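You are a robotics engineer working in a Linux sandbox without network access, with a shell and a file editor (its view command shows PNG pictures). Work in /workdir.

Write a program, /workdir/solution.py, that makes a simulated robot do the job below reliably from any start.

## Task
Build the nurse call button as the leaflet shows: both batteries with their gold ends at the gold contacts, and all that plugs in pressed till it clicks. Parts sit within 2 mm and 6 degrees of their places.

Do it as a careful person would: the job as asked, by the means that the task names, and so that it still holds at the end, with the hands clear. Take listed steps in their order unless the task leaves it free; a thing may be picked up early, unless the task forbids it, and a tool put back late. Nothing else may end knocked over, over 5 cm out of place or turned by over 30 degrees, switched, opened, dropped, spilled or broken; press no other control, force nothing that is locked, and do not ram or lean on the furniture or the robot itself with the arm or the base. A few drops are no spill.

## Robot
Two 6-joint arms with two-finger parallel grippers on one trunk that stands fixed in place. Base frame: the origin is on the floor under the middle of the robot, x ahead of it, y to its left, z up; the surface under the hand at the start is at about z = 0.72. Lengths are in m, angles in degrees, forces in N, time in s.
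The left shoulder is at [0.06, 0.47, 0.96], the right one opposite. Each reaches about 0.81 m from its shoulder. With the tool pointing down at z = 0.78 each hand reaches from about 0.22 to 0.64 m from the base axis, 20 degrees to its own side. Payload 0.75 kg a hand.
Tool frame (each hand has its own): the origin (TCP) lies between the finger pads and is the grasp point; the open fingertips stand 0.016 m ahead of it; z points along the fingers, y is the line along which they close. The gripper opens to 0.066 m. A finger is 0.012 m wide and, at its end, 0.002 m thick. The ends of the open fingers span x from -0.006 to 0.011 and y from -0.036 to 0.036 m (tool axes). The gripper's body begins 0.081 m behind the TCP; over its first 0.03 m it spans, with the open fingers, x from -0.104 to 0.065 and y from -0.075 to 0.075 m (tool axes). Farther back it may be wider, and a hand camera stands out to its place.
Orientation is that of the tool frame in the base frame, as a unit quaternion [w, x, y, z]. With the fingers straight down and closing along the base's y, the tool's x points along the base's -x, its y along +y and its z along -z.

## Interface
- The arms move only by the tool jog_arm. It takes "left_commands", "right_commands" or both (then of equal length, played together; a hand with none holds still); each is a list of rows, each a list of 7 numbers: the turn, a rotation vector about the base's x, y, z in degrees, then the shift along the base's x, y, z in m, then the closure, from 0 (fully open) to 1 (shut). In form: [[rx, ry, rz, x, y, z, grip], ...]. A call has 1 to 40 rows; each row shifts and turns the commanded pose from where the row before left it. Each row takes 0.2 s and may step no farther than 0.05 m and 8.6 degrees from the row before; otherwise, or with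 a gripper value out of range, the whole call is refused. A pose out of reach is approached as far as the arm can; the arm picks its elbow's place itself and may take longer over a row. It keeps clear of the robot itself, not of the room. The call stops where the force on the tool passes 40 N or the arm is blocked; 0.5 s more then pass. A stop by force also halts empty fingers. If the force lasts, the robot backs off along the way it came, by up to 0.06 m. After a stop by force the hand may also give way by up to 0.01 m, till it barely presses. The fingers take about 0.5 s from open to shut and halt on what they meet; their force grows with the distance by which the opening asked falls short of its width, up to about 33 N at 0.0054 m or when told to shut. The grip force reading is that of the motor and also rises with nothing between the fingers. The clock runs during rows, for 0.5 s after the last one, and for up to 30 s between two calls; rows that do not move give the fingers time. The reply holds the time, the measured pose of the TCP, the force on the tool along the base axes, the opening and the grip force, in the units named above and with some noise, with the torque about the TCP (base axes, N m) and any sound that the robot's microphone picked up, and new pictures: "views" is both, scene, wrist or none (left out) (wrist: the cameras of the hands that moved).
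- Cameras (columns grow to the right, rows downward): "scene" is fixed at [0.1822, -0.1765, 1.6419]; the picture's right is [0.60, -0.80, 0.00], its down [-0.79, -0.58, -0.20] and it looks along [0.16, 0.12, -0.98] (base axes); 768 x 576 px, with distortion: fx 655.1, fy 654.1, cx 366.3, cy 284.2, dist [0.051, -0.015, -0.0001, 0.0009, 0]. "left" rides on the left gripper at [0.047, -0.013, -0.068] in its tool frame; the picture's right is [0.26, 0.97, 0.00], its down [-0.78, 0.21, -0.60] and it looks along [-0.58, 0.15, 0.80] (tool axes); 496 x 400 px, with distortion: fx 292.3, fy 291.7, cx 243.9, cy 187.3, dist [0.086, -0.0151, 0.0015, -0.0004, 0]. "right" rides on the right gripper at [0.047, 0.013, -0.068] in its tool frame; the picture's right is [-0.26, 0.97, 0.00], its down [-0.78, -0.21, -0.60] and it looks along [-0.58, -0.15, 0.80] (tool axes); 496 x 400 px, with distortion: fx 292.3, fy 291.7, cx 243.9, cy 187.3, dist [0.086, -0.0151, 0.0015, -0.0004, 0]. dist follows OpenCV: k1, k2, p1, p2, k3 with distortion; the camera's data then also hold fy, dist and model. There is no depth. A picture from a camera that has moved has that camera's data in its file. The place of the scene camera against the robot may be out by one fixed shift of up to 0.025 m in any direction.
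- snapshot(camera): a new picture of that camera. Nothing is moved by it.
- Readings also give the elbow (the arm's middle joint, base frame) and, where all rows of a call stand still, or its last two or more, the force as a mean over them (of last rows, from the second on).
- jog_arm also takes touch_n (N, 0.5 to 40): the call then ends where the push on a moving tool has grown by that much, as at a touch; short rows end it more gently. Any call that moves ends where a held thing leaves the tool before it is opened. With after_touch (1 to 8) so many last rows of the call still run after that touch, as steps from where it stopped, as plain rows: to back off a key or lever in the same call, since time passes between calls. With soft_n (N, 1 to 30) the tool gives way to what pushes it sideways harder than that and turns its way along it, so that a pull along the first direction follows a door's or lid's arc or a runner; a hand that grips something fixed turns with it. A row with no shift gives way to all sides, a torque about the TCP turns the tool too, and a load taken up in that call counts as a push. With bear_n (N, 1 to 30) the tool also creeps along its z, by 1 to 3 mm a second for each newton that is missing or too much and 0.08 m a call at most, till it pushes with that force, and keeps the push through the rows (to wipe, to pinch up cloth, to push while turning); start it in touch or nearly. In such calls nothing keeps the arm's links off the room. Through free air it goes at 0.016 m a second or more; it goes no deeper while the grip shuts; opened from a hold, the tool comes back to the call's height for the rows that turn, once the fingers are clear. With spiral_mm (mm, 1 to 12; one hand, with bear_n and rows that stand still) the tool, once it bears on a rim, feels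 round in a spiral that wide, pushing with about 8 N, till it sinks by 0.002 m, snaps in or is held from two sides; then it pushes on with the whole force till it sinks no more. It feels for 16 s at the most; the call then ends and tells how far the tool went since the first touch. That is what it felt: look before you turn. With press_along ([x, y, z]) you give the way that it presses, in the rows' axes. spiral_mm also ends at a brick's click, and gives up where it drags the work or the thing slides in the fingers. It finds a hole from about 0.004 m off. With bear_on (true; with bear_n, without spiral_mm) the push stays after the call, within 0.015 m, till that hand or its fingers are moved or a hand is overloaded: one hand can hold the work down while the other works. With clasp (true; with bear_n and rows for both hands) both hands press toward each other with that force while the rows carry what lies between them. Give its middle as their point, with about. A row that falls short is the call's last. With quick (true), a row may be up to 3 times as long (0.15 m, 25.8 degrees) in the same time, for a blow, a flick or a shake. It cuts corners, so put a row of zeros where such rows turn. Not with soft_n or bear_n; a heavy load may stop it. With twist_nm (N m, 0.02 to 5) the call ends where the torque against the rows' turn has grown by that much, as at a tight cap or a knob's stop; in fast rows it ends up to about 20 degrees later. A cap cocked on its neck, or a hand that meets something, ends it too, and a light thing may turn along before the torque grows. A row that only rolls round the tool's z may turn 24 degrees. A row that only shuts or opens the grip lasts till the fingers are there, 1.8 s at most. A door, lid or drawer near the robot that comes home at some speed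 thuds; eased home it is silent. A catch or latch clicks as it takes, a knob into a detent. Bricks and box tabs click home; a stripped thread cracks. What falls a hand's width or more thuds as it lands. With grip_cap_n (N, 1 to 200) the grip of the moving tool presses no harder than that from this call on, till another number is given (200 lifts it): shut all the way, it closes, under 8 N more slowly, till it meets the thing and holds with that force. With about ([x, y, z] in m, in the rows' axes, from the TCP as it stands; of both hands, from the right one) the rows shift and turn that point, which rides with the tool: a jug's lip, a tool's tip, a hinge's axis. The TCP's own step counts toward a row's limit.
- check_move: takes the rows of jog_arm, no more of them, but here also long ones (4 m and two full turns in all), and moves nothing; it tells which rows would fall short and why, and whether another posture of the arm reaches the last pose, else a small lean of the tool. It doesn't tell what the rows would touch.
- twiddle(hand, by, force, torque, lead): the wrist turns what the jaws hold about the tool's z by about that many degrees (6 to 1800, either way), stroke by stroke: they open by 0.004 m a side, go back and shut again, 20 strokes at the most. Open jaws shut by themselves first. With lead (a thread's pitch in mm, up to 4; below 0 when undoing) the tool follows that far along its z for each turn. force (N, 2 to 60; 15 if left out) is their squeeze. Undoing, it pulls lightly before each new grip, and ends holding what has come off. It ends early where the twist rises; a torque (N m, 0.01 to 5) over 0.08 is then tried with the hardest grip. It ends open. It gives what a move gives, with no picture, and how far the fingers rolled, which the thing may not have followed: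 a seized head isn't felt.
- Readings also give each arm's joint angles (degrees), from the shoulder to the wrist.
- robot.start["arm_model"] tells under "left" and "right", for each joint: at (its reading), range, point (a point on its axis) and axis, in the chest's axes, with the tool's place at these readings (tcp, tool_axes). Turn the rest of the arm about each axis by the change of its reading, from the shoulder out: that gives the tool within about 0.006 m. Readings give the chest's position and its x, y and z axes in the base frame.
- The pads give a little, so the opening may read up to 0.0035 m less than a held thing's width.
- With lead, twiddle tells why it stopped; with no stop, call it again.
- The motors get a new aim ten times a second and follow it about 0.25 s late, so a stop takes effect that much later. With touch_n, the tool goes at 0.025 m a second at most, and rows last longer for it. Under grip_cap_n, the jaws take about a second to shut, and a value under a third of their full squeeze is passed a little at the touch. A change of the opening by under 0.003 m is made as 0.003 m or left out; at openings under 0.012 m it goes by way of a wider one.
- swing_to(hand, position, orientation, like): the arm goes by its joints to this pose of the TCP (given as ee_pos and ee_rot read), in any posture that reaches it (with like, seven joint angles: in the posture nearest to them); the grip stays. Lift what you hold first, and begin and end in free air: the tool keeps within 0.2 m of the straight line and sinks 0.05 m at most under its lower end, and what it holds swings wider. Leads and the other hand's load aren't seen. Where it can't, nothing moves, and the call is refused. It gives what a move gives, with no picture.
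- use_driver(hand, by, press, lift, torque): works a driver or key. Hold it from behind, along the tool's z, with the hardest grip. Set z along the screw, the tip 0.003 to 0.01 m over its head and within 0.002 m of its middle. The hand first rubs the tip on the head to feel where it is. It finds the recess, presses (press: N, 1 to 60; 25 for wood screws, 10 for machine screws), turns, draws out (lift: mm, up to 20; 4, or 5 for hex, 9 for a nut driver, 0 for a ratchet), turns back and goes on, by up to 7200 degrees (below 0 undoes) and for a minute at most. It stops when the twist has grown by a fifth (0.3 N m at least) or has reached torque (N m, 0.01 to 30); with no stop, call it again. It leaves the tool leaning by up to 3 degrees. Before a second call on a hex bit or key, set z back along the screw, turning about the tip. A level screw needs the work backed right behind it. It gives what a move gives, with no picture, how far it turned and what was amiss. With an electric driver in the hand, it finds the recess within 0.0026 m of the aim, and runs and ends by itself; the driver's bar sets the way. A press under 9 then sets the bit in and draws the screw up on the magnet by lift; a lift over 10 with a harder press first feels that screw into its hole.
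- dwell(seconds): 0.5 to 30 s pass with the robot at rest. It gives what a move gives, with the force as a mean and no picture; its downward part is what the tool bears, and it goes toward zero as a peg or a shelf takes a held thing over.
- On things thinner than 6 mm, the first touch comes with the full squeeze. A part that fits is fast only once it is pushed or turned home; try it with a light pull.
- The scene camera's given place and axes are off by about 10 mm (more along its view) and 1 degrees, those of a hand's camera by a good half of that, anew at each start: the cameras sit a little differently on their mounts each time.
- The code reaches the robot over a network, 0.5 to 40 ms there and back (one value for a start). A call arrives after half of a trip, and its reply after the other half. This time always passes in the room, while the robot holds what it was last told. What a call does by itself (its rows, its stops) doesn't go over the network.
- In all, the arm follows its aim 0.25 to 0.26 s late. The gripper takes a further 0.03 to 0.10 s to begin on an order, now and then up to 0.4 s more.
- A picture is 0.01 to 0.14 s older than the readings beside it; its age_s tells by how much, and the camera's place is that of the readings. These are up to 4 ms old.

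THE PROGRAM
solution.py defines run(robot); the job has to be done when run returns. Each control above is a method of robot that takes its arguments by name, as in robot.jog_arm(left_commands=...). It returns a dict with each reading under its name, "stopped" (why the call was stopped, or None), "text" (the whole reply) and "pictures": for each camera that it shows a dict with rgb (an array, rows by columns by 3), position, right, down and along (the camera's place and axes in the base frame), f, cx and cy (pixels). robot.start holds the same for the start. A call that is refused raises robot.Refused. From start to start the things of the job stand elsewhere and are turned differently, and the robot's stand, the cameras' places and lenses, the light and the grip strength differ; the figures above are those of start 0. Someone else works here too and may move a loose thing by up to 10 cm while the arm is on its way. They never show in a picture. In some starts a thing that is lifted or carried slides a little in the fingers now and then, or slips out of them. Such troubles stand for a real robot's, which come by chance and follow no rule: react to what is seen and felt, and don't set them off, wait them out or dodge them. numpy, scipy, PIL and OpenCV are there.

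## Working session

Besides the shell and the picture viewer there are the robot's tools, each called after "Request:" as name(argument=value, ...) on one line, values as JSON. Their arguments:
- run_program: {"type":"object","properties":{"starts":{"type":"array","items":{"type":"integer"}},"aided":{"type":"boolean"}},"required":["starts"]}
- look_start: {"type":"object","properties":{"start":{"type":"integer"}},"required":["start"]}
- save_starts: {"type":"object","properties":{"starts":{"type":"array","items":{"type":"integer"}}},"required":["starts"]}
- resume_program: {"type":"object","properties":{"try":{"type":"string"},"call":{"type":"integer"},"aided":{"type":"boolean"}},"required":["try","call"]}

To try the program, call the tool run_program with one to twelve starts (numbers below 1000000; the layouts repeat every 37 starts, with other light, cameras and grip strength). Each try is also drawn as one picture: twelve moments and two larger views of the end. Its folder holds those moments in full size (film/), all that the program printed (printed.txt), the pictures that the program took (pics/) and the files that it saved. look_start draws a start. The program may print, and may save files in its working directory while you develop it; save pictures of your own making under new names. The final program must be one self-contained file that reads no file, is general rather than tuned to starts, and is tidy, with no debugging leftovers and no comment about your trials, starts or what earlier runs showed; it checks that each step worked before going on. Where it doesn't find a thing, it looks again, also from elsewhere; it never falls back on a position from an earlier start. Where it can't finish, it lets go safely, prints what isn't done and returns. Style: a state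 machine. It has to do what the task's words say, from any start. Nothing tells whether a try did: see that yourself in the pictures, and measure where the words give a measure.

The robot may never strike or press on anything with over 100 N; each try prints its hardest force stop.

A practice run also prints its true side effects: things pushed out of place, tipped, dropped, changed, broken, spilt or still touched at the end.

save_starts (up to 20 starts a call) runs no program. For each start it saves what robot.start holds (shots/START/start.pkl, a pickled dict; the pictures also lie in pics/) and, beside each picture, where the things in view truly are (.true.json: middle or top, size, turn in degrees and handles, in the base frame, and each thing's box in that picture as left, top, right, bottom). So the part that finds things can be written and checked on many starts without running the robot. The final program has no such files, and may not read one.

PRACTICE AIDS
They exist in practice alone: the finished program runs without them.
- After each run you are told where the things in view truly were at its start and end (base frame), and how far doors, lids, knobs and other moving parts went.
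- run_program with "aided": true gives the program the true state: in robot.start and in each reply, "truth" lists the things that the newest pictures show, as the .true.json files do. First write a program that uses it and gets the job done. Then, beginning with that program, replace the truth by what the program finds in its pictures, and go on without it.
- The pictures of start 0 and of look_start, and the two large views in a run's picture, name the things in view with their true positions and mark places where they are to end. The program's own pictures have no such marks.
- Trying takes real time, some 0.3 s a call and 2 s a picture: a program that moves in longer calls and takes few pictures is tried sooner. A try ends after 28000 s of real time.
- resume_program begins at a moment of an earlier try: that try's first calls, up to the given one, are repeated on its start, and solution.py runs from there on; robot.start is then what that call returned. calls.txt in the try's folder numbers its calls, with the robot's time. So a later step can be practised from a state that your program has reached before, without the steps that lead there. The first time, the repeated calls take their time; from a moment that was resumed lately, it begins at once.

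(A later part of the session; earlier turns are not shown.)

```bash
cd /workdir && cat src/f_arm.py
```

```text
# ---------------------------------------------------------------- the arms

UPPER_ARM, FOREARM, HAND = np.array([0.05955, 0, 0.3]), 0.3, 0.1998
DOWN = np.diag([-1.0, 1.0, -1.0])
JOINT_LOW, JOINT_HIGH = np.array([[-150, -60, 24, -125, 16, -168], [150, 67, 165, 125, 120, 168]]) * DEG
JOINT_SPARE = np.array([5, 1.3, 3, 10, 2, 2]) * DEG
JOINT_ERROR = np.array([0.9, 0.5, 0.5, 2.3, 1.0, 3.2]) * DEG
JOINT_SLACK = np.array([0.06, 0.05, 0.05, 0.2, 0.2, 0.2]) * DEG
STIFFNESS = np.array([43, 265, 227, 10, 37, 10.0])
LEARNING = np.array([0.5, 0.4, 0.15, 0.1, 0.05, 0.1])
JOINT_SETS = np.array([(1, 1, 0, 0, 1, 0), (1, 1, 0, 1, 1, 1), (1, 1, 1, 1, 1, 1)])
LEAST_STEP = np.array([0.03, 0.05, 0.1, 0.2, 0.3, 0.3]) * DEG


class Trouble(Exception):
    """A step that did not work out; the job decides how to go on."""


class Slip(Trouble):
    """The held part has left the fingers."""


def arm_pose(shoulder, q, jacobian=False):
    turns = [rot_z(q[0])]
    for rot, angle in zip((rot_y, rot_y, rot_z, rot_y, rot_z), q[1:]):
        turns.append(turns[-1] @ rot(angle))
    elbow = shoulder + turns[1] @ UPPER_ARM
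    wrist = elbow + turns[2][:, 2] * FOREARM
    T = pose(wrist + turns[5][:, 2] * HAND, turns[5])
    if not jacobian:
        return T
    axes = np.array([turn[:, k] for turn, k in zip(turns, (2, 1, 1, 2, 1, 2))])
    return np.c_[np.cross(axes, T[:3, 3] - np.array([shoulder, shoulder, elbow, wrist, wrist, wrist])), axes].T


def arm_joints(shoulder, T):
    """The elbow-up joint angles for one tool pose or a stack of them; the arm is stretched where it falls short."""
    R = T[..., :3, :3]
    x, y, z = np.moveaxis(T[..., :3, 3] - R[..., 2] * HAND - shoulder, -1, 0)
    upper, crank = norm(UPPER_ARM), np.arctan2(UPPER_ARM[0], UPPER_ARM[2])
    bend = np.arccos(np.clip((x * x + y * y + z * z - upper ** 2 - FOREARM ** 2) / (2 * upper * FOREARM), -1, 1))
    waist = np.arctan2(y, x)
    lift = np.arctan2(np.hypot(x, y), z) - np.arctan2(FOREARM * np.sin(bend), upper + FOREARM * np.cos(bend))
    c, s, cp, sp = np.cos(waist), np.sin(waist), np.cos(lift + bend), np.sin(lift + bend)
    M = np.stack([np.stack(row, -1) for row in ((c * cp, s * cp, -sp), (-s, c, 0 * c), (c * sp, s * sp, cp))], -2) @ R
    return np.stack([waist, lift - crank, bend + crank, np.arctan2(M[..., 1, 2], M[..., 0, 2]),
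                     np.arccos(np.clip(M[..., 2, 2], -1, 1)), np.arctan2(M[..., 2, 1], -M[..., 2, 0])], -1)


def sag(q):
    """How far each joint's command must lie from it to bear the arm's weight."""
    upper, fore = np.sin(q[1] + 0.196), np.sin(q[1] + q[2])
    return np.array([0, 0.4 - 0.44 * upper - 1.48 * fore, -0.5 * fore, 0, 0, 0]) * DEG


def friction(q):
    """How much farther it must lie to make the joint move."""
    return np.array([0.25, 0.31 + 0.55 * abs(np.sin(q[1] + 0.196)), 0.33, 0.14, 0.14, 0.25]) * DEG


class Arm:
    """One arm: where its tool and camera truly are, and moves that make up for its soft, sticky joints."""

    def __init__(self, rig, side):
        self.rig, self.side, self.belief = rig, side, rig.belief
        start = rig.robot.start
        self.shoulder = start["chest position"] + start["arm_model"][side]["point"][1] @ np.array(start["chest axes"])
        self.keys = [(side, name) for name in ("stand", "errors", "slack", "mount")]
        self.stand, self.errors, self.slack, self.mount = self.keys
        self.belief.define(self.stand, lambda: pose(self.shoulder), [], spread((2.5, 2, 1.5), (0.2, 0.25, 0.1)))
        self.belief.define(self.errors, lambda: np.zeros(6), [], np.diag(JOINT_ERROR ** 2))
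        self.belief.define(self.slack, lambda: np.zeros(6), [], np.diag(JOINT_SLACK ** 2))
        self.joints = None
        self.read(start)
        mount = inv(self.reading) @ View(start["pictures"][side]).read
        self.belief.define(self.mount, lambda: mount, [], spread((4.5, 4.5, 6), 0.5))
        self.command, self.anchored = self.reading, False
        self.opening, self.held = WIDEST, None
        self.drag, self.lead = np.zeros(6), np.zeros((2, 6))
        self.berth, self.calibrations = 4 * MM, 0
        self.purple = np.array([4.36, 0.01, 0.49], np.float32)

    def read(self, reply):
        w, x, y, z = reply[self.side + "_ee_rot"]
        self.reading = pose(reply[self.side + "_ee_pos"], Rotation.from_quat((x, y, z, w)).as_matrix())
        joints = arm_joints(self.shoulder, self.reading)
        if self.joints is not None:
            self.belief.fade(self.slack, np.exp(-np.abs(joints - self.joints) / (12 * DEG)), JOINT_SLACK)
        self.joints, self.gap = joints, reply[self.side + "_finger_gap"]

    def error(self):
        return self.belief.value[self.errors] + self.belief.value[self.slack]

    def tool(self, joints=None):
        """Where the tool truly is, or would be at other joint readings."""
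        return self.belief.value[self.stand] @ arm_pose(0, (self.joints if joints is None else joints) + self.error())

    def camera(self):
        return self.tool() @ self.belief.value[self.mount]

    def solve(self, T):
        """The joint readings at which the tool truly has the pose T."""
        return arm_joints(0, inv(self.belief.value[self.stand]) @ T) - self.error()

    def reach(self, T):
        """The same, kept within the joints' ranges."""
        return np.clip(self.solve(T), JOINT_LOW - JOINT_SPARE, JOINT_HIGH + JOINT_SPARE)

    def anchor(self, T):
        """Swings to a pose in free air, which also tells exactly what the arm is commanded to do."""
        q = self.reach(T) + sag(self.reach(T))
        command = arm_pose(self.shoulder, q)
        x, y, z, w = Rotation.from_matrix(command[:3, :3]).as_quat()
        like = q / DEG * ((-1, 1, 1, -1, 1, -1) if self.side == "left" else 1)
        reply = self.rig.call("swing_to", hand=self.side, position=command[:3, 3].tolist(),
                              orientation=np.array([w, x, y, z]).tolist(), like=np.insert(like, 2, 0).tolist())
        self.command, self.anchored, self.drag = command, True, np.zeros(6)
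        self.heed(reply)

    def heed(self, reply):
        """Raises what went wrong in a move; what the arm is commanded to do is then known only roughly."""
        short = "out of reach" in reply["text"]
        if not short and not reply["stopped"]:
            return
        self.command = arm_pose(self.shoulder, self.joints + sag(self.joints))
        self.anchored, self.drag = False, np.zeros(6)
        if "robot's body" in reply["text"]:
            self.berth += 2 * MM
        if self.held and "left the tool" in (reply["stopped"] or ""):
            raise Slip(f"the part slipped out of the {self.side} hand")
        raise Trouble(f"the {self.side} arm " + ("fell short" if short else "was stopped"))

    def send(self, commands, openings=None):
        """Plays joint commands as rows, split where a step would be too long."""
        rows, q = [], arm_joints(self.shoulder, self.command)
        for k, target in enumerate(commands):
            self.opening = self.opening if openings is None else openings[k]
            closure = float(np.clip(1 - self.opening / WIDEST, 0, 1))
            for n in range(1, 99):
                poses = [self.command] + [arm_pose(self.shoulder, q + (target - q) * (i + 1) / n) for i in range(n)]
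                steps = np.array([gap(b, a) for a, b in zip(poses, poses[1:])])
                if norm(steps[:, :3]).max() < 0.045 and norm(steps[:, 3:]).max() < 8.3 * DEG:
                    break
            rows += [[*(step[3:] / DEG).tolist(), *step[:3].tolist(), closure] for step in steps]
            self.command, q = poses[-1], target
        for first in range(0, len(rows), 40):
            self.heed(self.rig.call("jog_arm", views="none", **{self.side + "_commands": rows[first:first + 40]}))

    def drive(self, q, push=0):
        """The command that brings the joints to q against weight and friction, and pushes down with `push` newtons."""
        lead = friction(q) + np.where(self.drag > 0, *self.lead)
        return q + sag(q) + lead * self.drag - arm_pose(self.shoulder, q, True)[2] * push / STIFFNESS

    def follow(self, path, rest=1):
        """Moves through a list of joint readings."""
        commands, last = [], self.joints
        for q in path:
            self.drag = np.clip(self.drag + (q - last) / (0.1 * DEG), -1, 1)
            commands.append(self.drive(q))
            last = q
        self.send(commands + commands[-1:] * rest)

    def line(self, T, step=0.012):
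        """Joint readings along the straight way to the pose T."""
        here = self.tool()
        way = gap(T, here)
        n = int(max(norm(way[:3]) / step, norm(way[3:]) / (6 * DEG))) + 1
        return [self.reach(nudge(here, way * (k + 1) / n)) for k in range(n)]

    def move(self, T, step=0.012):
        self.follow(self.line(T, step))

    def rise(self, height):
        self.move(raised(self.tool(), height), 0.006)

    def correct(self, T):
        """One small step toward the pose T; returns the joint readings aimed at. The arm aims its elbow and its
        rolls coarsely, so they are left at rest where the other joints will do."""
        here, weights = self.tool(), 1 / np.r_[np.full(3, 0.1 * MM), np.full(3, 0.9 * DEG)]
        miss = gap(T @ pose(FINGERTIP), here @ pose(FINGERTIP)) * weights
        J = arm_pose(self.shoulder, self.joints + self.error(), True)
        J[:3] += np.cross(J[3:].T, here[:3, :3] @ FINGERTIP).T
        for used in JOINT_SETS:
            A = J * weights[:, None] * used
            step = np.linalg.solve(A.T @ A + np.eye(6) / (10 * DEG) ** 2, A.T @ miss)
            if norm(A @ step - miss) < 1:
                break
        goal = np.clip(self.joints + step, JOINT_LOW - JOINT_SPARE, JOINT_HIGH + JOINT_SPARE)
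        self.drag = np.where(np.abs(step) > LEAST_STEP, np.sign(step), 0)
        self.send([self.drive(goal)] * 2)
        return goal

    def settle(self, T, tolerance, tries=12, upward=0.25):
        """Corrects until the fingertips are where the pose T puts them, learning each joint's friction in either
        direction on the way; returns the miss that is left. A miss in height counts by the share `upward`."""
        lead = self.lead
        for attempt in range(tries + 1):
            miss = apply(T - self.tool(), FINGERTIP)
            near = norm(miss * (1, 1, upward)) < tolerance * (1 + attempt / 6 + (attempt / 9) ** 4)
            if attempt == tries or near and norm(gap(T, self.tool())[3:]) < 1.2 * DEG:
                break
            lesson = (self.correct(T) - self.joints) * LEARNING * np.array([self.drag > 0, -1.0 * (self.drag < 0)])
            self.lead = np.clip(self.lead + np.clip(lesson, -0.2 * DEG, 0.2 * DEG), -0.4 * DEG, 0.5 * DEG)
        if norm(miss) > 2.5 * MM:
            self.lead = lead
        return miss

    def press(self, T, height, forces, enough):
        """Goes down to that height over the pose T and pushes on, harder step by step and keeping the wrist from
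        bending, until the fingertips' trail about T is `enough`; then takes the force off. Returns the trail."""
        bend, trail = np.zeros(6), np.zeros((0, 3))
        try:
            self.correct(raised(T, height))
            for force in forces:
                trail = np.vstack([trail, apply(self.tool() - T, FINGERTIP)])
                if enough(trail):
                    break
                off = self.tool()[:3, 3] - T[:3, 3]
                level = pose(T[:3, 3] + np.r_[np.clip(off[:2], -1.5 * MM, 1.5 * MM), off[2]], T[:3, :3])
                bend[3:] = np.clip(bend + 0.6 * (self.reach(level) - self.joints), -3 * DEG, 3 * DEG)[3:]
                self.drag = np.sign(self.reach(raised(level, -MM)) - self.reach(level)) * (1, 1, 1, 0, 0, 0)
                command = self.drive(self.reach(raised(level, -MM)), force) + bend
                command = np.clip(command, JOINT_LOW - 2 * JOINT_SPARE, JOINT_HIGH + 2 * JOINT_SPARE)
                self.send([(command + arm_joints(self.shoulder, self.command)) / 2] + [command] * 3)
        except Slip:
            raise
        except Trouble:
            pass
        self.drag = np.zeros(6)
        self.send([self.drive(self.joints, 2)] * 2)
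        return trail

    def grip(self, opening, pace=0.0032):
        steps = np.linspace(self.opening, opening, max(int(abs(opening - self.opening) / pace), 1) + 1)[1:]
        self.send([arm_joints(self.shoulder, self.command)] * (len(steps) + 1), [*steps, opening])


class Rig:
    """The robot: passes calls on, keeps both arms' readings and counts the clicks that it hears."""

    def __init__(self, robot):
        self.robot, self.belief, self.clicks = robot, Belief(), 0
        self.arms = [Arm(self, side) for side in ("left", "right")]

    def call(self, control, **arguments):
        try:
            reply = getattr(self.robot, control)(**arguments)
        except self.robot.Refused as refusal:
            raise Trouble(f"{control} was refused: {refusal}") from refusal
        for arm in self.arms:
            if arm.side + "_ee_pos" in reply:
                arm.read(reply)
        self.clicks += any(word in str(reply.get("heard")) for word in ("snap", "click"))
        return reply
```

```bash
cd /workdir && cat src/j_plan.py src/h_scene.py
```

```text
# ---------------------------------------------------------------- choosing poses and ways

BODY_POINTS, BODY_CORNERS = skin(HAND_BODY, 14 * MM), np.insert(skin(HAND_BODY[:3], 1), 3, 1, 1)
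BOUND_POINTS, BOUND_CORNERS = skin(HAND_BOUNDS, 20 * MM), skin(HAND_BOUNDS, 1)
LOOK_TURNS = np.array([pose(turn=rot_z(yaw * DEG) @ rot_y(pitch * DEG) @ rot_x(roll * DEG) @ DOWN)
                       for yaw in range(0, 360, 15) for pitch in range(-50, 51, 10) for roll in range(-24, 25, 12)])
HEADROOM = 0.038


@functools.lru_cache(maxsize=64)
def hand_points(opening_mm):
    """Points on the hand, and the room that each needs beyond itself."""
    fingers = finger_solids(opening_mm * MM)
    points = np.vstack([skin(fingers[::2], 3 * MM), skin(fingers[1::2], 10 * MM), BODY_POINTS])
    return points, 0.4 * MM + 0.05 * norm((points - FINGERTIP) * (1, 0.5, 1))


def on_platform(points, berth):
    return ((points[..., 0] < PLATFORM_FRONT + berth) & (points[..., 2] < PLATFORM_TOP + berth)).any(-1)


def barred(arm, q):
    """Whether these joint readings would bring the hand too near the robot's own platform."""
    return on_platform(apply(arm_pose(arm.shoulder, q + sag(q)), BOUND_POINTS), arm.berth)


def lean(tools):
    return np.pi - tilt(tools)


def strain(arm, tools):
    """What it costs the arm to hold these tool poses; infinite where it can't."""
    costs, fine = np.full(tools.shape[:-2], np.inf), lean(tools) < 60 * DEG
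    fine[fine] = (tools[fine][:, 2] @ BODY_CORNERS.T).min(1) > TABLE_HEIGHT + 0.012
    tools = tools[fine]
    q = arm.solve(tools)
    room = np.minimum(q - JOINT_LOW, JOINT_HIGH - q) / DEG
    cost = (np.clip(1 - room / (10, 6, 10, 50, 15, 15), 0, 1) ** 2 * (1, 4, 2, 2, 1, 1)).sum(1)
    slant = np.arccos(np.clip(-tools[:, 2, :3] @ arm.belief.value[arm.mount][:3, 2], -1, 1))
    cost += (lean(tools) / (35 * DEG)) ** 2 + (np.maximum(slant - 40 * DEG, 0) / (15 * DEG)) ** 2
    cost += (np.maximum(60 * DEG - q[:, 2], 0) / (14 * DEG)) ** 2 + 0.3 * (q[:, 5] / np.pi) ** 2
    corners = BOUND_CORNERS @ tools[:, :3, :3].swapaxes(1, 2) + tools[:, None, :3, 3]
    costs[fine] = np.where((room > 0).all(1) & ~on_platform(corners, -15 * MM), cost, np.inf)
    return costs


def clearance(bodies, tool, opening, lifts=(0, 0.008, 0.02, 0.04)):
    """The room to spare for the hand at this pose and on its way down to it."""
    points, margin = hand_points(round(opening / MM))
    points = apply(tool, points)
    return (distances(bodies, np.vstack([points + UP * lift for lift in lifts])) - np.tile(margin, len(lifts))).min()


def cheapest(costs, extra, most, limit=np.inf):
    """The index with the least cost plus `extra(index)`, which is dear to reckon, and that sum."""
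    best, least = None, limit
    for index in np.argsort(costs)[:most]:
        if costs[index] >= least:
            break
        total = costs[index] + extra(index)
        if total < least:
            best, least = index, total
    return best, least if best is not None else np.inf


def best_pose(arm, tools, opening, bodies, costs=0, most=24):
    """Which of these tool poses suits the arm best and leaves the hand room, and its cost."""
    def crowding(index):
        room = -np.inf if barred(arm, arm.solve(tools[index])) else clearance(bodies, tools[index], opening) / MM
        return np.inf if room < -2.5 else 3 * max(1 - room / 5, 0) ** 2 + 8 * max(-room, 0)

    costs = strain(arm, tools) + costs
    fine = np.flatnonzero(costs < np.inf)
    if len(fine):
        points = hand_points(round(opening / MM))[0]
        tips = points[(points[:, 2] > 11 * MM)][::4] @ tools[fine, :3, :3].swapaxes(1, 2) + tools[fine, None, :3, 3]
        costs[fine[distances(bodies, tips.reshape(-1, 3), MM).reshape(len(fine), -1).min(1) < -0.3 * MM]] = np.inf
    return cheapest(costs, crowding, most)


def gaping(grip, slack):
    return min(grip.width + 2 * slack, WIDEST)


def widest(scene, part, grip, tool, slacks):
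    """The opening with the first of these slacks (mm) round the part that leaves the hand at this pose room."""
    openings = [gaping(grip, slack * MM) for slack in slacks]
    rooms = [clearance(scene.obstacles(part), tool, opening) for opening in openings]
    return next(opening for opening, room in zip(openings, rooms) if room >= min(MM, max(rooms) - 0.3 * MM))


def aslant(part, tools):
    """What it costs to push a part home with these tool poses."""
    return (lean(tools) / (17 * DEG)) ** 2 * part.clicks


def free_spots(scene, part):
    """Places on the work board, well apart, where the part can be set down clear of everything else."""
    ground = Ground(scene, part)
    free = (np.abs(ground.height) < MM) & (FIELD_GRID[..., 1] < 0.06)
    room = cv2.distanceTransform(free.astype(np.uint8), cv2.DIST_L2, 5) * CELL - 0.8 * part.radius
    grid = apply(ground.frame, FIELD_GRID)
    score = np.where(room > 8 * MM, np.minimum(room, 0.03) - 0.05 * norm(grid - scene.seat(part)[:3, 3]), -np.inf)
    spots = []
    while score.max() > -np.inf and len(spots) < 14:
        spots.append(grid.reshape(-1, 3)[score.argmax()])
        score[norm(grid - spots[-1]) < 0.055] = -np.inf
    return spots


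def rests(scene, part):
    """Poses in which the part may be set down, upright or on its way there, and what each costs."""
    angles = [angle for angle in (0, 90, 180) if angle * DEG < 45 * DEG + tilt(scene.pose(part)) * part.topples]
    ways = [pose(-R @ part.centre - UP * ((part.points - part.centre) @ R[2]).min(), R)
            for _, choices in tilted_turns(angles, part.alike) for R in choices]
    places = np.array([pose(spot) @ way for spot in free_spots(scene, part) for way in ways]).reshape(-1, 4, 4)
    return places, 2.0 * (tilt(places) > DEG)


def leeway(rot, fees, shift=0):
    """Small moves of the tool, with what each costs: none, turns about its fingertips by these angles either way,
    and a shift along its x either way."""
    fees = {0: 0} | fees | {-angle: fee for angle, fee in fees.items()}
    moves = [(pose(FINGERTIP, rot(angle * DEG)) @ pose(-FINGERTIP), fee) for angle, fee in fees.items()]
    moves += [(pose((x, 0, 0)), 1.5) for x in (-shift, shift) if shift]
    return [np.array(column) for column in zip(*moves)]


class Reach:
    """What it costs each hold, an arm with a grip, to have a part at each of some places. Whether the hand has room
    there is dear to reckon: it counts as `untried` till it is checked."""

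    def __init__(self, part, bodies, holds, places, slack, play=leeway(rot_x, {}), fee=None, untried=0):
        self.part, self.bodies, self.holds, self.places, self.slack = part, bodies, holds, places, slack
        self.play, self.fee, self.choice = play, fee or (lambda tools: 0), {}
        self.cost = np.zeros((len(holds), len(places))) + untried
        for row, (arm, grip) in zip(self.cost, holds):
            tools, fees = self.options(grip, places)
            row += (strain(arm, tools) + fees).min((1, 2))

    def options(self, grip, places):
        tools = places[:, None, None] @ ((self.part.alike @ grip.tool)[:, None] @ self.play[0])
        return tools, self.play[1] + self.fee(tools) + np.zeros(tools.shape[:3])

    def check(self, hold, place):
        """Puts the true cost in; returns whether that was there already."""
        if (hold, place) in self.choice:
            return True
        arm, grip = self.holds[hold]
        tools, fees = self.options(grip, self.places[[place]])
        index, self.cost[hold, place] = best_pose(arm, tools.reshape(-1, 4, 4), gaping(grip, self.slack), self.bodies, fees.ravel(), 12)
        spin, play = divmod(index or 0, len(self.play[0]))
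        self.choice[hold, place] = self.part.alike[spin], self.play[0][play]
        return False


class Plan:
    """The cheapest way to bring a part to its place. A hand takes it as it lies, or has it already as `held`; as
    often as need be it is set down at a rest and taken anew, for a `detour` each time. Going straight to the place
    costs `doubt`, and `luck` shuffles the choice after a setback."""

    def __init__(self, scene, part, luck, detour, doubt, held=None):
        lent = [grip for other in scene.parts if other.seated and other.host is part for grip in other.lends]
        self.holds = holds = list(itertools.product(scene.rig.arms, part.grips + lent)) + ([held] if held else [])
        reach = functools.partial(Reach, part, scene.obstacles(part), holds)
        self.fees, self.detour, self.doubt = [grip.cost for _, grip in holds] + luck(len(holds)), detour, doubt
        rolls = {angle: (angle / 3.8) ** 2 for angle in part.rolls if not part.clicked}
        spins = luck((len(part.alike), 1))
        self.first = reach(scene.pose(part)[None], 3.5 * MM, leeway(rot_x, rolls, 3 * MM), lambda tools: spins)
        if held:
            self.first.cost[:], self.first.cost[-1], self.first.choice[len(holds) - 1, 0] = np.inf, -self.fees[-1], None
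        tips = [rot(sign * angle * DEG) for angle in (4, 8) for sign in (-1, 1) for rot in (rot_x, rot_y)] * (len(rolls) * part.topples > 0)
        seats = scene.seat(part) @ np.array([pose(turn=R) for R in [np.eye(3)] + tips])
        self.last = reach(seats, 3 * MM, fee=lambda tools: aslant(part, tools))
        self.tipped = (tilt(inv(scene.seat(part)) @ seats) / (3 * DEG)) ** 2
        self.cost, self.steps = self.search(0)
        if self.cost > detour + 3 and not part.clicked:
            places, self.resting = rests(scene, part)
            drops = {12: 1, 24: 3.5} if part.topples and tilt(scene.pose(part)) > 10 * DEG else {}
            if len(places):
                self.leave = reach(pose(3 * MM * UP) @ places, 1.5 * MM, leeway(rot_y, drops), untried=0.5)
                self.take = reach(places, 3.5 * MM, untried=1)
                self.take.cost[len(holds) - bool(held):] = np.inf
                self.cost, self.steps = min((self.cost, self.steps), self.search(3), key=lambda plan: plan[0])

    def search(self, relays):
        """The cost and steps of the best way with so many rests at most, checked step by step till all hold."""
        for _ in range(1500):
            ends, onward = [self.last.cost + self.tipped], []
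            for _ in range(relays):
                onward.append(self.take.cost + (self.fees + ends[-1].min(1))[:, None])
                ends.append(self.leave.cost + onward[-1].min(0) + self.resting + self.detour)
            totals = self.first.cost[:, 0] + self.fees + [end.min(1) for end in ends]
            totals[0] += self.doubt
            count, hold = np.unravel_index(totals.argmin(), totals.shape)
            if totals[count, hold] == np.inf:
                break
            steps = [(self.first, hold, 0)]
            for k in range(count, 0, -1):
                rest = ends[k][hold].argmin()
                steps.append((self.leave, hold, rest))
                hold = onward[k - 1][:, rest].argmin()
                steps.append((self.take, hold, rest))
            steps.append((self.last, hold, ends[0][hold].argmin()))
            if all([table.check(hold, place) for table, hold, place in steps]):
                return totals.min(), steps
        return np.inf, None

    def step(self, index):
        """A step's arm and grip, the pose that the part has there, and how the tool is turned from the grip."""
        table, hold, place = self.steps[index]
        spin, play = table.choice[hold, place]
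        return *self.holds[hold], table.places[place] @ spin, play


def let_down(scene, arm, part, opening):
    """Where the held part comes to be if the upright hand puts it on a free spot, however it holds the part."""
    hold = scene.belief.value[part]
    upright = pose(UP * max(apply(hold, part.points)[:, 2].max(), FINGERTIP[2] + 2 * MM), DOWN)
    tools = np.array([pose(spot) @ spin @ upright for spot in free_spots(scene, part) for spin in turns(12)]).reshape(-1, 4, 4)
    index, _ = best_pose(arm, tools, opening, scene.obstacles(part), most=200)
    if index is None:
        raise Trouble(f"there is no place to set the {part.name} down")
    return tools[index] @ hold


def vantage(scene, arms, spot, distance, direction=UP):
    """An arm and a pose for its tool from which its camera sees the spot, from about that distance and direction."""
    bodies, floor, options, costs = scene.obstacles(), scene.pose(scene.mat)[2, 3], [], []
    for arm in arms:
        mount = scene.belief.value[arm.mount]
        for aim, stretch in itertools.product((-0.25, 0), (1, 1.2, 1.5)):
            ray = mount[:3, :3] @ unit(np.array([0, aim, 1]))
            tools = LOOK_TURNS.copy()
            tools[:, :3, 3] = spot - tools[:, :3, :3] @ (mount[:3, 3] + ray * distance * stretch)
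            askew = norm(tools[:, :3, :3] @ ray + unit(direction)) / 0.3
            cost = 0.4 * strain(arm, tools) + askew ** 2 + 4 * (stretch - 1) + 0.5 * norm(arm.solve(tools) - arm.joints)
            costs.append(np.where(tools[:, 2, 3] > floor + HEADROOM + 0.016, cost, np.inf))
            options += [(arm, tool) for tool in tools]

    def hindrance(index):
        arm, tool = options[index]
        eye, points = apply(tool, scene.belief.value[arm.mount][:3, 3]), apply(tool, hand_points(round(WIDEST / MM))[0])
        if barred(arm, arm.solve(tool)) or points[:, 2].min() < floor + HEADROOM or distances(bodies, points).min() < 0.016:
            return np.inf
        return 6 * (cast(bodies, eye, unit(spot - eye)[None])[0][0] < norm(spot - eye) - 0.025)

    index, _ = cheapest(np.concatenate(costs), hindrance, 1500)
    if index is None:
        raise Trouble("no hand can look there")
    return options[index]


def parking(arm):
    return pose(arm.shoulder + (0.2, 0, -0.01), DOWN)


def between(a, b):
    """Joint readings from a to b that keep the wrist on a straight line and turn the hand evenly."""
    ends = [pose(apply(arm_pose(0, q), -HAND * UP) + HAND * UP) for q in (a, b)]
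    count = int(max(norm(gap(*ends)) / 0.025, *np.abs(b - a) / (np.array([3.5, 3.5, 3.5, 6, 6, 7]) * DEG))) + 2
    path, straight = np.linspace(a, b, count), arm_joints(0, np.linspace(*ends, count))
    path[:, 4] = np.clip(path[:, 4] + (path - straight)[:, 1:3].sum(1), JOINT_LOW[4] - JOINT_SPARE[4], JOINT_HIGH[4] + JOINT_SPARE[4])
    path[:, :3] = straight[:, :3]
    return path


def route(scene, arm, goal):
    """Joint readings that take the tool to `goal`: up, across at a height that clears everything, and down."""
    here, floor = arm.tool(), scene.pose(scene.mat)[2, 3]
    points = hand_points(round(arm.opening / MM))[0][::2]
    if arm.held:
        points = np.vstack([points, apply(scene.belief.value[arm.held], arm.held.points)])
    bodies = scene.obstacles(arm.held, *[part for part in scene.parts if part.seated and part.host is arm.held])
    lows = [apply(T, points)[:, 2].min() for T in (here, goal)]
    for height in max(floor + HEADROOM + 4 * MM, min(lows)) + np.array([0, 0.015, 0.03, 0.05, 0.08, 0.12, 0.16, 0.2]):
        ends = [raised(T, max(height - low, 0)) for T, low in zip((here, goal), lows)]
        across = between(*[arm.reach(T) for T in ends])
        swept = np.vstack([apply(arm.tool(q), points) for q in across])
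        room = min(0.012, *(distances(bodies, apply(T, points)).min() - MM for T in ends))
        if (swept[:, 2].min() > floor + HEADROOM - 2 * MM and distances(bodies, swept).min() > max(room, 4 * MM)
                and not any(barred(arm, q) for q in across[1:-1])):
            down = [arm.reach(nudge(ends[1], gap(goal, ends[1]) * k / 4)) for k in range(5) if lows[1] < height]
            return arm.line(ends[0], 0.015) + list(across) + down
    raise Trouble(f"there is no free way for the {arm.side} arm")


def go(scene, arm, goal):
    if not arm.anchored:
        clear = max(scene.pose(scene.mat)[2, 3] + 0.09 - arm.tool()[2, 3], 0)
        arm.rise(clear)
        arm.anchor(raised(arm.tool(), 0.01))
    arm.follow(route(scene, arm, goal))


def park(scene, arm):
    if norm(gap(parking(arm), arm.tool())[:3]) > 0.04:
        go(scene, arm, parking(arm))


def travel(scene, arm, goal):
    """Takes one arm's tool to `goal`, with the other arm out of the way."""
    for other in scene.rig.arms:
        if other is not arm:
            park(scene, other)
    go(scene, arm, goal)


# ---------------------------------------------------------------- keeping track of the scene

class Scene:
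    """Where the things are. A loose thing's pose is kept in the base frame, a held one's in its hand's, and one
    that is fast in its host goes with the host."""

    def __init__(self, rig):
        self.rig, self.belief = rig, rig.belief
        self.things = job_things()
        self.mat, self.leaflet, self.back, *self.parts = self.things
        self.leaflet.place = pose(LEAFLET_PLACE)

    def fast(self, thing):
        return thing is self.leaflet or thing.seated and thing.clicks

    def pose(self, thing):
        if self.fast(thing):
            return self.seat(thing)
        return thing.holder.tool() @ self.belief.value[thing] if thing.holder else self.belief.value[thing]

    def keys(self, thing):
        return self.keys(thing.host) if self.fast(thing) else [thing] + (thing.holder.keys[:-1] if thing.holder else [])

    def seat(self, part):
        return self.pose(part.host) @ part.place

    def centre(self, thing):
        return apply(self.pose(thing), thing.centre)

    def loose(self):
        return [part for part in self.parts if not part.seated and not part.holder]

    def bodies(self, *without):
        return [(t.solids, self.pose(t)) for t in self.things if t.known and t not in without] + [(PLATFORM, pose())]

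    def obstacles(self, *without):
        return self.bodies(self.leaflet, *without) + [(KEEP_OUT, self.pose(self.leaflet)), (MAT_BERTH, self.pose(self.mat))]

    def begin(self, mat):
        self.belief.define(self.mat, lambda: mat, [], spread((16, 16, 3), (0.1, 0.1, 1.5)))
        self.mat.known = self.leaflet.known = True
        self.put(self.back, mat, spread((0.7, 0.7, 0.1), (0.1, 0.1, 0.5)))

    def put(self, thing, T, noise, on=None):
        """Takes the thing to lie at T, as surely as `noise` says against the thing `on` which it rests."""
        on = on or self.mat
        local = inv(self.pose(on)) @ T
        self.let_go(thing)
        self.belief.define(thing, lambda: self.pose(on) @ local, self.keys(on), noise)
        thing.known = True

    def take(self, arm, part, grip):
        """The part is now between the fingers, which have centred it and more or less turned it to face them."""
        self.belief.define(part, lambda: inv(arm.tool()) @ self.pose(part), arm.keys[:-1] + [part], 0)
        tips = grip.tool @ pose(FINGERTIP)
        held = self.belief.value[part] @ tips
        step = gap(pose(FINGERTIP), held) * (0, 1, 0, 0.6, 0, 1)
        self.belief.value[part] = nudge(held, step) @ inv(tips)
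        self.belief.loosen(part, spread(0, (step[3] / DEG, 0, 0)))
        part.holder, arm.held = arm, part
        self.slide(part, 1)

    def slide(self, part, amount):
        """Allows for the held part having slid or turned between the fingers, by about `amount` millimetres."""
        H = self.belief.value[part]
        lever = np.eye(6)
        lever[:3, 3:] = np.cross(np.eye(3), H[:3, 3] - FINGERTIP).T
        self.belief.loosen(part, lever @ spread((0.8, 0.25, 1), (0.3, 0.7, 0.4)) @ lever.T * amount ** 2)

    def let_go(self, part):
        if part.holder:
            self.belief.define(part, lambda: self.pose(part), self.keys(part), 0)
            part.holder.held = part.holder = None

    def jostle(self):
        """Allows for the work having shifted under a push."""
        for thing in (self.mat, self.back, self.parts[0]):
            if thing.known and not thing.holder:
                self.belief.loosen(thing, spread((0.8, 0.8, 0.03), (0.02, 0.02, 0.25)))

    def view(self, arm, picture=None):
        view = View(picture or self.rig.call("snapshot", camera=arm.side)["pictures"][arm.side])
        view.arm, view.camera = arm, arm.camera()
        view.fingers = finger_solids(arm.gap)
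        if arm.calibrations < 3 and arm.opening == WIDEST:
            arm.calibrations += self.calibrate(view)
        view.hide([(view.fingers, arm.tool())])
        return view

    def look(self, arm, tries=3):
        """A new picture, tied to the work board, the back and the circuit board on it."""
        view = self.view(arm)
        marks = [self.mat, self.back] + [part for part in self.parts if part.seated and not part.topples and part.radius > 0.04]
        fits = [self.track(view, thing, tries) for thing in marks]
        for thing, result in zip(marks, fits):
            thing.doubted |= not thing.clicks and result.expected >= 60 and result.support < 0.3
        view.tied = any(result.good for result in fits)
        view.local = inv(self.pose(self.mat)) @ view.camera
        return view

    def survey(self, arm, tries=4):
        """The same, made ready for finding parts by their colours."""
        view = self.look(arm, tries)
        arm.purple = view.read_colours(self.bodies(), arm.purple)
        return view

    def measure(self, view, solids, others, locate, keys, tries, least=0.5, floor=0.15):
        """Fits solids to the picture, whose pose `locate` gives from the keys, and learns from it if they are there."""
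        arm = view.arm
        camera = view.camera = arm.camera()
        frame, H = self.belief.linearise(lambda: camera @ inv(arm.camera()) @ locate(), {*arm.keys, *keys})
        doubt = H @ self.belief.cov @ H.T + spread(floor, 0.15)
        prior = np.linalg.inv(doubt)
        points = apply(frame @ solids[0].frame, CUBE * solids[0].half)
        draws = np.random.default_rng(0).multivariate_normal(np.zeros(6), doubt, max(tries, 8))
        blur = np.median([norm(view.project(apply(nudge(frame, d) @ inv(frame), points)) - view.project(points))
                          for d in draws])
        reaches = [reach for reach in (24, 14, 8) if reach < 4 * blur + 1] + [5, 3, 2]
        best = Fit(frame)
        for k in range(tries):
            result = fit(view, solids, others, frame, prior, reaches, start=nudge(frame, 1.5 * draws[k] * (k > 0)))
            best = max(best, result, key=lambda option: option.merit)
            if k >= blur - 4 and (best.support > 0.8 or not best.expected):
                break
        step = gap(best.frame, frame)
        best.surprise = np.sqrt(step @ prior @ step)
        plain = best.support > 0.75 and best.found > 50
        best.good = best.support >= least and best.found >= 10 and (best.surprise < 6 or plain)
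        if best.good:
            if best.surprise > 4:
                self.belief.doubt(H, step, prior)
            pull = best.information @ step + (prior @ step if best.surprise <= 4 else 0)
            self.belief.update(H, best.information, pull, spread(floor, 0.15))
            view.camera = arm.camera()
        return best

    def track(self, view, thing, tries=6):
        solids = thing.in_hand if thing.holder else thing.solids
        solids, own, floor = (MAT + BACK[:1], self.back, 0.8) if thing is self.mat else (solids, thing, 0.15)
        others = self.bodies(thing, own) + [(view.fingers, view.arm.tool())]
        return self.measure(view, solids, others, lambda: self.pose(thing), self.keys(thing), tries, floor=floor)

    def calibrate(self, view):
        """Finds how the camera sits on its hand from the outlines of the open fingers."""
        arm = view.arm
        backdrop = [([box("table", 0, 0, (300, 310), 3000, 3000)], arm.camera())]
        return self.measure(view, view.fingers, backdrop, arm.tool, [], tries=40, least=0.75).good
```

```bash
cd /workdir && cat src/g_parts.py src/e_belief.py devlog.py ed.py sm.py; cat src/a_base.py
```

```text
# ---------------------------------------------------------------- the parts, their places and how to hold them

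class Grip:
    """A way to hold a part: the tool's pose in the part's frame, its fingertips `depth` beyond `point` (mm)."""

    def __init__(self, width, point, turn, depth, cost):
        self.tool = pose(np.array(point) * MM - turn @ (FINGERTIP - UP * depth * MM), turn)
        self.width, self.cost = width * MM, cost


def grips(width, point, yaws=(0,), lean=171, depth=0.0, cost=0.0, least=0):
    """Grips that close across the part's side, leaning from `least` to `lean` degrees from its axis."""
    return [Grip(width, point, rot_z(yaw * DEG) @ rot_y(pitch * DEG) @ DOWN, max(depth, 2 * abs(np.sin(pitch * DEG))), cost)
            for yaw in yaws for pitch in range(-lean, lean + 1, 9) if abs(pitch) >= least]


def side_grips(width, height, yaws=(0,), depth=0.0):
    """Grips about the middle of an upright part's side, and higher ones for a leaning hand that is short of room."""
    return grips(width, (0, 0, height), yaws, depth=depth) + grips(width, (0, 0, height + 2), yaws, 54, cost=3, least=18)


def end_grips(height, yaws=(0,)):
    """Grips that close on the part's top and foot."""
    return [Grip(height, (0, 0, height / 2), rot_z(yaw * DEG) @ rot_x(roll * DEG) @ DOWN, depth, cost)
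            for yaw in yaws for roll in (-90, 90) for depth, cost in ((2, 1.5), (0.5, 5))]


def presses(part, x):
    """The tool's poses, in the part's frame, that set the lowest edges of both fingertips on its top at x."""
    top = 1 - cast([(part.solids, pose())], np.array([x, part.straddle / 2, 1]), -UP[None])[0][0]
    return np.array([pose((x, 0, top), rot_z(yaw * DEG) @ rot_y(pitch * DEG) @ DOWN)
                     @ pose((3.5 * MM * np.clip(pitch / 12, -1, 1), 0, 0) - FINGERTIP)
                     for yaw in range(0, 360, 15) for pitch in range(-54, 55, 9)])


def turns(count, rot=rot_z):
    return np.array([pose(turn=rot(2 * np.pi * k / count)) for k in range(count)])


def tilted_turns(angles, alike):
    """For each angle, the turns that tilt a part by it and that differ by more than the part's `alike` turns."""
    known = np.zeros((0, 9))
    for angle in angles:
        fresh = []
        for R in (spin @ rot(angle * DEG) for rot in (rot_x, rot_y) for spin in turns(24)[:, :3, :3]):
            if not len(known) or (known @ R.ravel()).max() < 1 + 2 * np.cos(8 * DEG):
                fresh.append(R)
                known = np.vstack([known, (R @ alike[..., :3, :3]).reshape(-1, 9)])
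        yield angle, fresh


class Thing:
    """Something on the table. A part has its place in a host, the turns that leave it the same and its grips, and:

    entry     how far above its place it first meets the host, and from where on it stands there by itself (mm)
    clicks    whether it clicks in
    topples   whether it may lie otherwise than upright
    rolls     by how many degrees the jaws may stand askew to its flat sides
    straddle  how far apart the fingertips are that press it home (mm)
    in_hand   its solids as they show between the fingers
    lends     the grips by which its host can be taken once it is in
    """

    def __init__(self, name, solids, host=None, place=(0, 0, 0), alike=turns(1), holds=(), entry=(0, 0), clicks=True,
                 topples=True, rolls=(), straddle=8, in_hand=None, lends=()):
        self.name, self.solids, self.host, self.alike, self.grips = name, solids, host, alike, holds
        self.place, (self.entry, self.steady) = pose(np.array(place) * MM), np.array(entry) * MM
        self.clicks, self.topples, self.rolls = clicks, topples, rolls
        self.straddle, self.in_hand, self.lends = straddle * MM, in_hand or solids, lends
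        self.points = skin(solids, 4 * MM) if holds else skin(solids[:1], 40 * MM)
        self.centre = (self.points.min(0) + self.points.max(0)) / 2
        self.radius = norm(self.points - self.centre).max()
        self.paints = sorted({solid.paint for solid in solids[:2] if solid.style in (PLAIN, SHINY)} - {PAINT["hole"]})
        self.shiny = solids[0].style == SHINY
        self.known = self.sure = self.sought = self.seated = self.clicked = self.doubted = False
        self.flat, self.holder, self.leads, self.ruled_out, self.unseen, self.setbacks = True, None, [], [], 1.0, 0


def job_things():
    """The work board, the leaflet, the back, and the parts in the leaflet's order."""
    top, on_post = BOARD_TOP, (6, 4.3)
    mat = Thing("work board", MAT)
    back = Thing("back", BACK, mat)
    board_grips = [grip for x in (-24, -12, 0, 12, 24) for grip in grips(36, (x, 0, 1), (0, 180), 45, 3, (x / 25) ** 2)]
    board_grips += grips(7, (-11, 0, 5), range(0, 360, 15), lean=45, depth=1, cost=2)
    board_grips += grips(6, (17, 0, 5), range(0, 360, 90), 45, 1, 2.5)
    board_grips += grips(12, (40.5, -5, 5), (0, 180), 45, 1, 4)
    board = Thing("circuit board", BOARD, back, (-29, 0, 10), turns(1), board_grips, (6, 3), clicks=False, topples=False, rolls=(4,))
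    cover_grips = [grip for x in range(-54, 55, 18) for grip in grips(58, (x, 0, 19), (0, 180), 45, 2, (x / 25) ** 2)]
    cover = Thing("cover", COVER, back, (0, 0, PLATE), turns(1), cover_grips, (16, 4.5), topples=False, rolls=(5, 9))
    battery_grips = grips(14, (0, 0, 0), (0, 180), 72, 2) + grips(50, (0, 0, 0), (90, 270), 0, 3, 2)
    battery_grips += [grip for x in (-12, 0, 12) for grip in grips(14, (x, 0, 2), (0, 180), 54, cost=3 + abs(x) / 6, least=27)]
    return [
        mat, Thing("leaflet", LEAFLET, mat), back, board,
        Thing("buzzer", BUZZER, board, (-11, 0, top), turns(24), side_grips(16, 6) + end_grips(12), on_post,
              lends=grips(16, (-11, 0, top + 6), range(0, 360, 15), lean=45, cost=2)),
        Thing("lamp", LAMP, board, (-35, 0, top), turns(24), side_grips(13, 5) + end_grips(14), on_post,
              straddle=4.5, in_hand=LAMP_IN_HAND),
        Thing("radio", RADIO, board, (40.5, -5, top), turns(2),
              side_grips(20, 6) + side_grips(12, 6, (90,)) + end_grips(12, range(0, 180, 15)), on_post, rolls=(5, 9)),
        Thing("switch", SWITCH, board, (17, 0, top), turns(4),
              side_grips(14, 5.5) + end_grips(14, range(0, 90, 15)), on_post, rolls=(5, 9)),
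        *[Thing("battery", BATTERY, back, (53, y, 16), turns(36, rot_x), battery_grips, (11.5, 4.5), topples=False, straddle=4.5)
          for y in (12.5, -12.5)],
        cover,
        Thing("lens", LENS, cover, (-64.3, 0, COVER_TOP - 5), turns(24), side_grips(18, 10, depth=0.5) + end_grips(17), (5, 3.3)),
        Thing("key", KEY, cover, (-12, 0, COVER_TOP - 5), turns(24), side_grips(36, 11, depth=0.5) + end_grips(17), (5, 3.3))]


# ---------------------------------------------------------------- what is known, and how well

def moved(value, step):
    return nudge(value, step) if value.ndim == 2 else value + step


class Belief:
    """An extended Kalman filter over poses and joint errors, six numbers to a key."""

    def __init__(self):
        self.value, self.slot, self.cov = {}, {}, np.zeros((0, 0))

    def linearise(self, function, keys):
        """The pose that `function` gives now, and how it depends on the keys."""
        base, H = function(), np.zeros((6, len(self.cov)))
        for key in keys:
            kept = self.value[key]
            for i, step in enumerate(1e-5 * np.eye(6)):
                self.value[key] = moved(kept, step)
                H[:, self.slot[key].start + i] = gap(function(), base) / 1e-5
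            self.value[key] = kept
        return base, H

    def define(self, key, function, keys, noise):
        """Makes `key` what `function` gives from `keys`, with new errors of covariance `noise`."""
        if key not in self.slot:
            self.slot[key] = slice(len(self.cov), len(self.cov) + 6)
            self.cov = np.pad(self.cov, (0, 6))
        self.value[key], H = self.linearise(function, keys)
        slot, cross = self.slot[key], H @ self.cov
        self.cov[slot], self.cov[:, slot] = cross, cross.T
        self.cov[slot, slot] = cross @ H.T + noise

    def loosen(self, key, noise):
        self.cov[self.slot[key], self.slot[key]] += noise

    def fade(self, key, keep, sigma):
        """Lets an error that comes and goes forget all but the share `keep` of itself."""
        slot = self.slot[key]
        self.value[key] = self.value[key] * keep
        self.cov[slot] *= keep[:, None]
        self.cov[:, slot] *= keep
        self.loosen(key, np.diag((1 - keep ** 2) * sigma ** 2))

    def doubt(self, H, step, prior):
        """Widens the covariance along the errors that would explain a surprising measured `step`."""
        errors = self.cov @ H.T @ prior @ step
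        self.cov += np.outer(errors, errors)

    def update(self, H, information, pull, floor):
        """Takes in a measurement in information form, trusted no better than the covariance `floor`."""
        soften = np.linalg.inv(np.eye(6) + information @ floor)
        information, pull = soften @ information, soften @ pull
        cross = self.cov @ H.T
        gain = cross @ np.linalg.inv(np.eye(6) + information @ H @ cross)
        step = gain @ pull
        self.cov -= gain @ information @ cross.T
        self.cov = (self.cov + self.cov.T) / 2
        for key, slot in self.slot.items():
            self.value[key] = moved(self.value[key], step[slot])


# ======== development only
import pickle,time,traceback,copy
np.set_printoptions(precision=1,suppress=True,linewidth=200)
LOG=open('log.txt','w'); SHOTS=[]; IDS=[]; STATE={'calls':0,'clock':0,'truth':{},'t0':time.time(),'setbacks':[]}
NAMES={'circuit board':'circuit board','round buzzer':'buzzer','signal lamp':'lamp','radio module':'radio','push switch':'switch','battery cell':'battery','call unit cover':'cover','lamp lens':'lens','round call key':'key','call unit back':'back','call button leaflet':'leaflet'}
def log(*a): builtins.print("%4.0f"%STATE["clock"],*a,file=LOG,flush=True)
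import builtins
def print(*a):
    log('PRINT',*a)
    if not a[0].startswith('Setback'): builtins.print(*a)
    else: STATE['setbacks'].append(a[0])
def g6(A,B):
    g=gap(A,B); return f'{g[:3]/MM} {g[3:]/DEG}'
_call=Rig.call
def call(self,control,**k):
    r=_call(self,control,**k); STATE['calls']+=1; STATE['clock']=r.get('clock',STATE['clock']); STATE['reply']=r
    if r.get('stopped') or r.get('heard') or 'out of reach' in r.get('text',''): log('   #%d'%STATE['calls'],r.get('stopped'),r.get('heard'),[l[:200] for l in r['text'].split('\n') if 'out of reach' in l])
    T=r.get('truth') or []
    for n in {t['name'] for t in T}: STATE['truth'][NAMES.get(n,n)]=[{k:v for k,v in t.items() if k!='box'} for t in T if t['name']==n]
    return r
Rig.call=call
def vs_truth(sc,part,T=None):
    tr=STATE['truth']; T=sc.pose(part) if T is None else T; c=apply(inv(sc.pose(sc.back)),apply(T,part.centre)); M=inv(sc.pose(sc.back))@T
    s='U%s tilt %.0f yaw %.0f'%(c/MM,tilt(M)/DEG,np.arctan2(M[1,0],M[0,0])/DEG)
    if part.name in tr and 'back' in tr:
        b=tr['back'][0]; U=pose((*b['centre'][:2],.729),rot_z(b['yaw']*DEG)); t=min(tr[part.name],key=lambda t:norm(apply(inv(U),t['centre'])-c))
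        s+=' | err %s tilt %s yaw %.0f'%((c-apply(inv(U),t['centre']))/MM,t['tilt'],(t['yaw']-b['yaw']+180)%360-180)
    return s
def snap(sc): return dict(poses={i:sc.pose(t) for i,t in enumerate(sc.things) if t.known},seated=[i for i,t in enumerate(sc.things) if t.seated])
_view=Scene.view
def view(self,arm,picture=None):
    v=_view(self,arm,picture); v.n=len(SHOTS); SHOTS.append(dict(call=STATE['calls'] if picture is None else 0,side=arm.side,gap=arm.gap,joints=arm.joints,camera=v.camera,tool=arm.tool(),fits=[],purple=arm.purple,truth=dict(STATE['truth']),**snap(self))); return v
Scene.view=view
_cal=Scene.calibrate
def cal(self,view):
    g=_cal(self,view); log('   fingers',view.arm.side,g); return g
Scene.calibrate=cal
_track=Scene.track
def track(self,view,thing,*a,**k):
    T=self.pose(thing); f=_track(self,view,thing,*a,**k); s=SHOTS[view.n]
    s.update(camera=view.camera,tool=view.arm.tool(),**snap(self)); s['fits'].append((self.things.index(thing),f.good,f.support))
    if f.expected: log('   v%d %s'%(view.n,thing.name),'ok' if f.good else 'BAD','%d/%d s%.1f'%(f.found,f.expected,f.surprise),g6(f.frame,T))
    return f
Scene.track=track
_identify=identify
def identify(scene,part,views,spot):
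    t=time.process_time(); g=_identify(scene,part,views,spot)
    IDS.append(dict(part=scene.things.index(part),views=[(v.n,v.local) for v in views],spot=spot,truth=dict(STATE['truth']),merit=g and g.merit,pose=g and g.pose,**snap(scene)))
    log('    id%d'%(len(IDS)-1),part.name,[v.n for v in views],'none' if g is None else 'merit %.2f odd %.2f sure %d %s'%(g.merit,g.oddness,g.sure,vs_truth(scene,part,g.pose)),'%.1fs'%(time.process_time()-t)); return g
_settle=Arm.settle
def settle(self,T,*a,**k):
    e0=apply(T,FINGERTIP)-apply(self.tool(),FINGERTIP); c=STATE['calls']; m=_settle(self,T,*a,**k); log('   settle',e0/MM,'->',m/MM,gap(T,self.tool())[3:]/DEG,STATE['calls']-c); return m
Arm.settle=settle
_press=Arm.press
def press(self,T,height,forces,done):
    it=iter(forces)
    def d(h):
        log('     push',next(it,None),g6(self.tool()@pose(FINGERTIP),T@pose(FINGERTIP)),'F',np.array(STATE['reply'][self.side+'_force']),'gap %.1f'%(self.gap/MM)); return len(h) and done(h)
    h=_press(self,T,height,forces,d); d([]); return h
Arm.press=press
def story(pl):
    if not pl.steps: return '--'
    o=[]
    for k in range(len(pl.steps)):
        tb,h,p=pl.steps[k]
        if tb.choice[h,p] is None: o.append('held'); continue
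        arm,g,T,play=pl.step(k); a=norm(rotvec(play))/DEG
        o.append((arm.side[0]+'w%.0f:'%(g.width/MM) if k%2==0 else '>')+'%d'%round(lean(T@g.tool@play)/DEG)+('~%d'%round(a) if a>1 else '')+('t%d'%round(tilt(T)/DEG) if k%2 and tilt(T)>2*DEG else '')+' '*(k%2))
    return ''.join(o)+'cost %.1f'%pl.cost
_plan=Plan.__init__
def plan_(self,*a):
    t=time.process_time(); _plan(self,*a); log('   plan',story(self),'%.1fs'%(time.process_time()-t))
Plan.__init__=plan_
def wrap(name):
    f=getattr(Job,name)
    def g(self):
        p=self.part; log('==' if name in('next_part','finish') else '-',name,p and p.name,self.arm.side,'#%d'%STATE['calls'],'cpu %.0f'%time.process_time(),vs_truth(self.scene,p) if p and p.known and name in('decide','deliver') else '',np.array(self.offset())/(MM,MM,DEG,DEG) if name=='decide' else '',g6(self.scene.belief.value[p]@self.grip.tool@pose(FINGERTIP),pose(FINGERTIP)) if p and p.holder else ''); return f(self)
    setattr(Job,name,g)
for n in 'get_ready find_board survey next_part search examine decide plan pick deliver put_away set_down approach straighten inspect insert press check recover finish'.split(): wrap(n)
def dump():
    pickle.dump((SHOTS,IDS),open('shots.pkl','wb')); m='calls %d pics %d real %.0f cpu %.0f setbacks %d'%(STATE['calls'],len(SHOTS),time.time()-STATE['t0'],time.process_time(),len(STATE['setbacks'])); log(m); builtins.print(m)
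def run(robot):
    try: Job(robot).run()
    except Exception: log(traceback.format_exc()); builtins.print('CRASH',traceback.format_exc()[-300:])
    dump()
def sub(f,a,b,n=1):
    f='/workdir/'+(f if '/' in f or f.endswith('devlog.py') else 'src/'+f); s=open(f).read(); assert s.count(a)>=1,(f,a); assert n is None or s.count(a)==n,(f,a,s.count(a)); open(f,'w').write(s.replace(a,b))
import sys,re
# compact summary of a run
for run in sys.argv[1:]:
    print('=====',run); L=open(f'runs/{run}/log.txt').read().split('\n'); line=''; push=[]
    for l in L:
        m=re.match(r'\s*(\d+) (-|==) (\w+) (circuit board|\w+) (\w+) #(\d+)',l)
        if push and 'push' not in l and '#' not in l[:12]: line+=' ['+' '.join(push)+']'; push=[]
        if m:
            st=m[3]
            if st=='next_part':
                if line: print(line)
                line=''
            elif not line: line=f'{m[1]}s #{m[6]} {m[4]}: {st[:4]}'
            elif st in('pick','press'): line+=f' {st}({m[5][0]})'
            elif st not in('decide','plan','deliver','approach','recover'): line+=' '+st[:4]
        elif 'push' in l and re.match(r'\s*\d+\s+push',l):
            v=re.findall(r'-?\d+\.\d*',l); push.append('%.1f'%float(v[2]))
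        elif 'snap' in l[:30]: push.append('*')
        elif 'stopped' in l[:25] or 'out of reach' in l: push.append('STOP:'+l[8:70].strip())
        elif 'PRINT' in l: line+=' <<'+l.split('PRINT')[1].replace('Setback: ','').strip().replace('the ','')[:44]+'>>'
        elif 'Error' in l or 'calls ' in l: line+=' '+l
    print(line)
import copy
import functools
import itertools

import cv2
import numpy as np
from scipy.spatial.transform import Rotation

MM = 0.001
DEG = np.pi / 180
UP = np.array([0.0, 0.0, 1.0])


# ---------------------------------------------------------------- poses (4 x 4 matrices)

def pose(place=(0, 0, 0), turn=None):
    T = np.eye(4)
    T[:3, 3] = place
    if turn is not None:
        T[:3, :3] = turn
    return T


def rotation(vector):
    return cv2.Rodrigues(np.asarray(vector, float))[0]


def rot_x(angle):
    return rotation((angle, 0, 0))


def rot_y(angle):
    return rotation((0, angle, 0))


def rot_z(angle):
    return rotation((0, 0, angle))


def rotvec(R):
    return Rotation.from_matrix(R[:3, :3]).as_rotvec()


def inv(T):
    return pose(-T[:3, :3].T @ T[:3, 3], T[:3, :3].T)


def apply(T, points):
    return np.asarray(points) @ T[:3, :3].T + T[:3, 3]


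def nudge(T, step):
    """T shifted by step[:3] and turned about its own origin by step[3:], in the outer frame's axes."""
    return pose(T[:3, 3] + step[:3], rotation(step[3:]) @ T[:3, :3])


def raised(T, height):
    return pose(T[:3, 3] + UP * height, T[:3, :3])


def gap(A, B):
    """The step that nudges B onto A."""
    return np.r_[A[:3, 3] - B[:3, 3], rotvec(A[:3, :3] @ B[:3, :3].T)]


def norm(v):
    return np.linalg.norm(v, axis=-1)


def unit(v):
    return v / np.maximum(np.linalg.norm(v, axis=-1, keepdims=True), 1e-12)


def tilt(T):
    """The angle between a pose's z and the vertical."""
    return np.arccos(np.clip(T[..., 2, 2], -1, 1))
```

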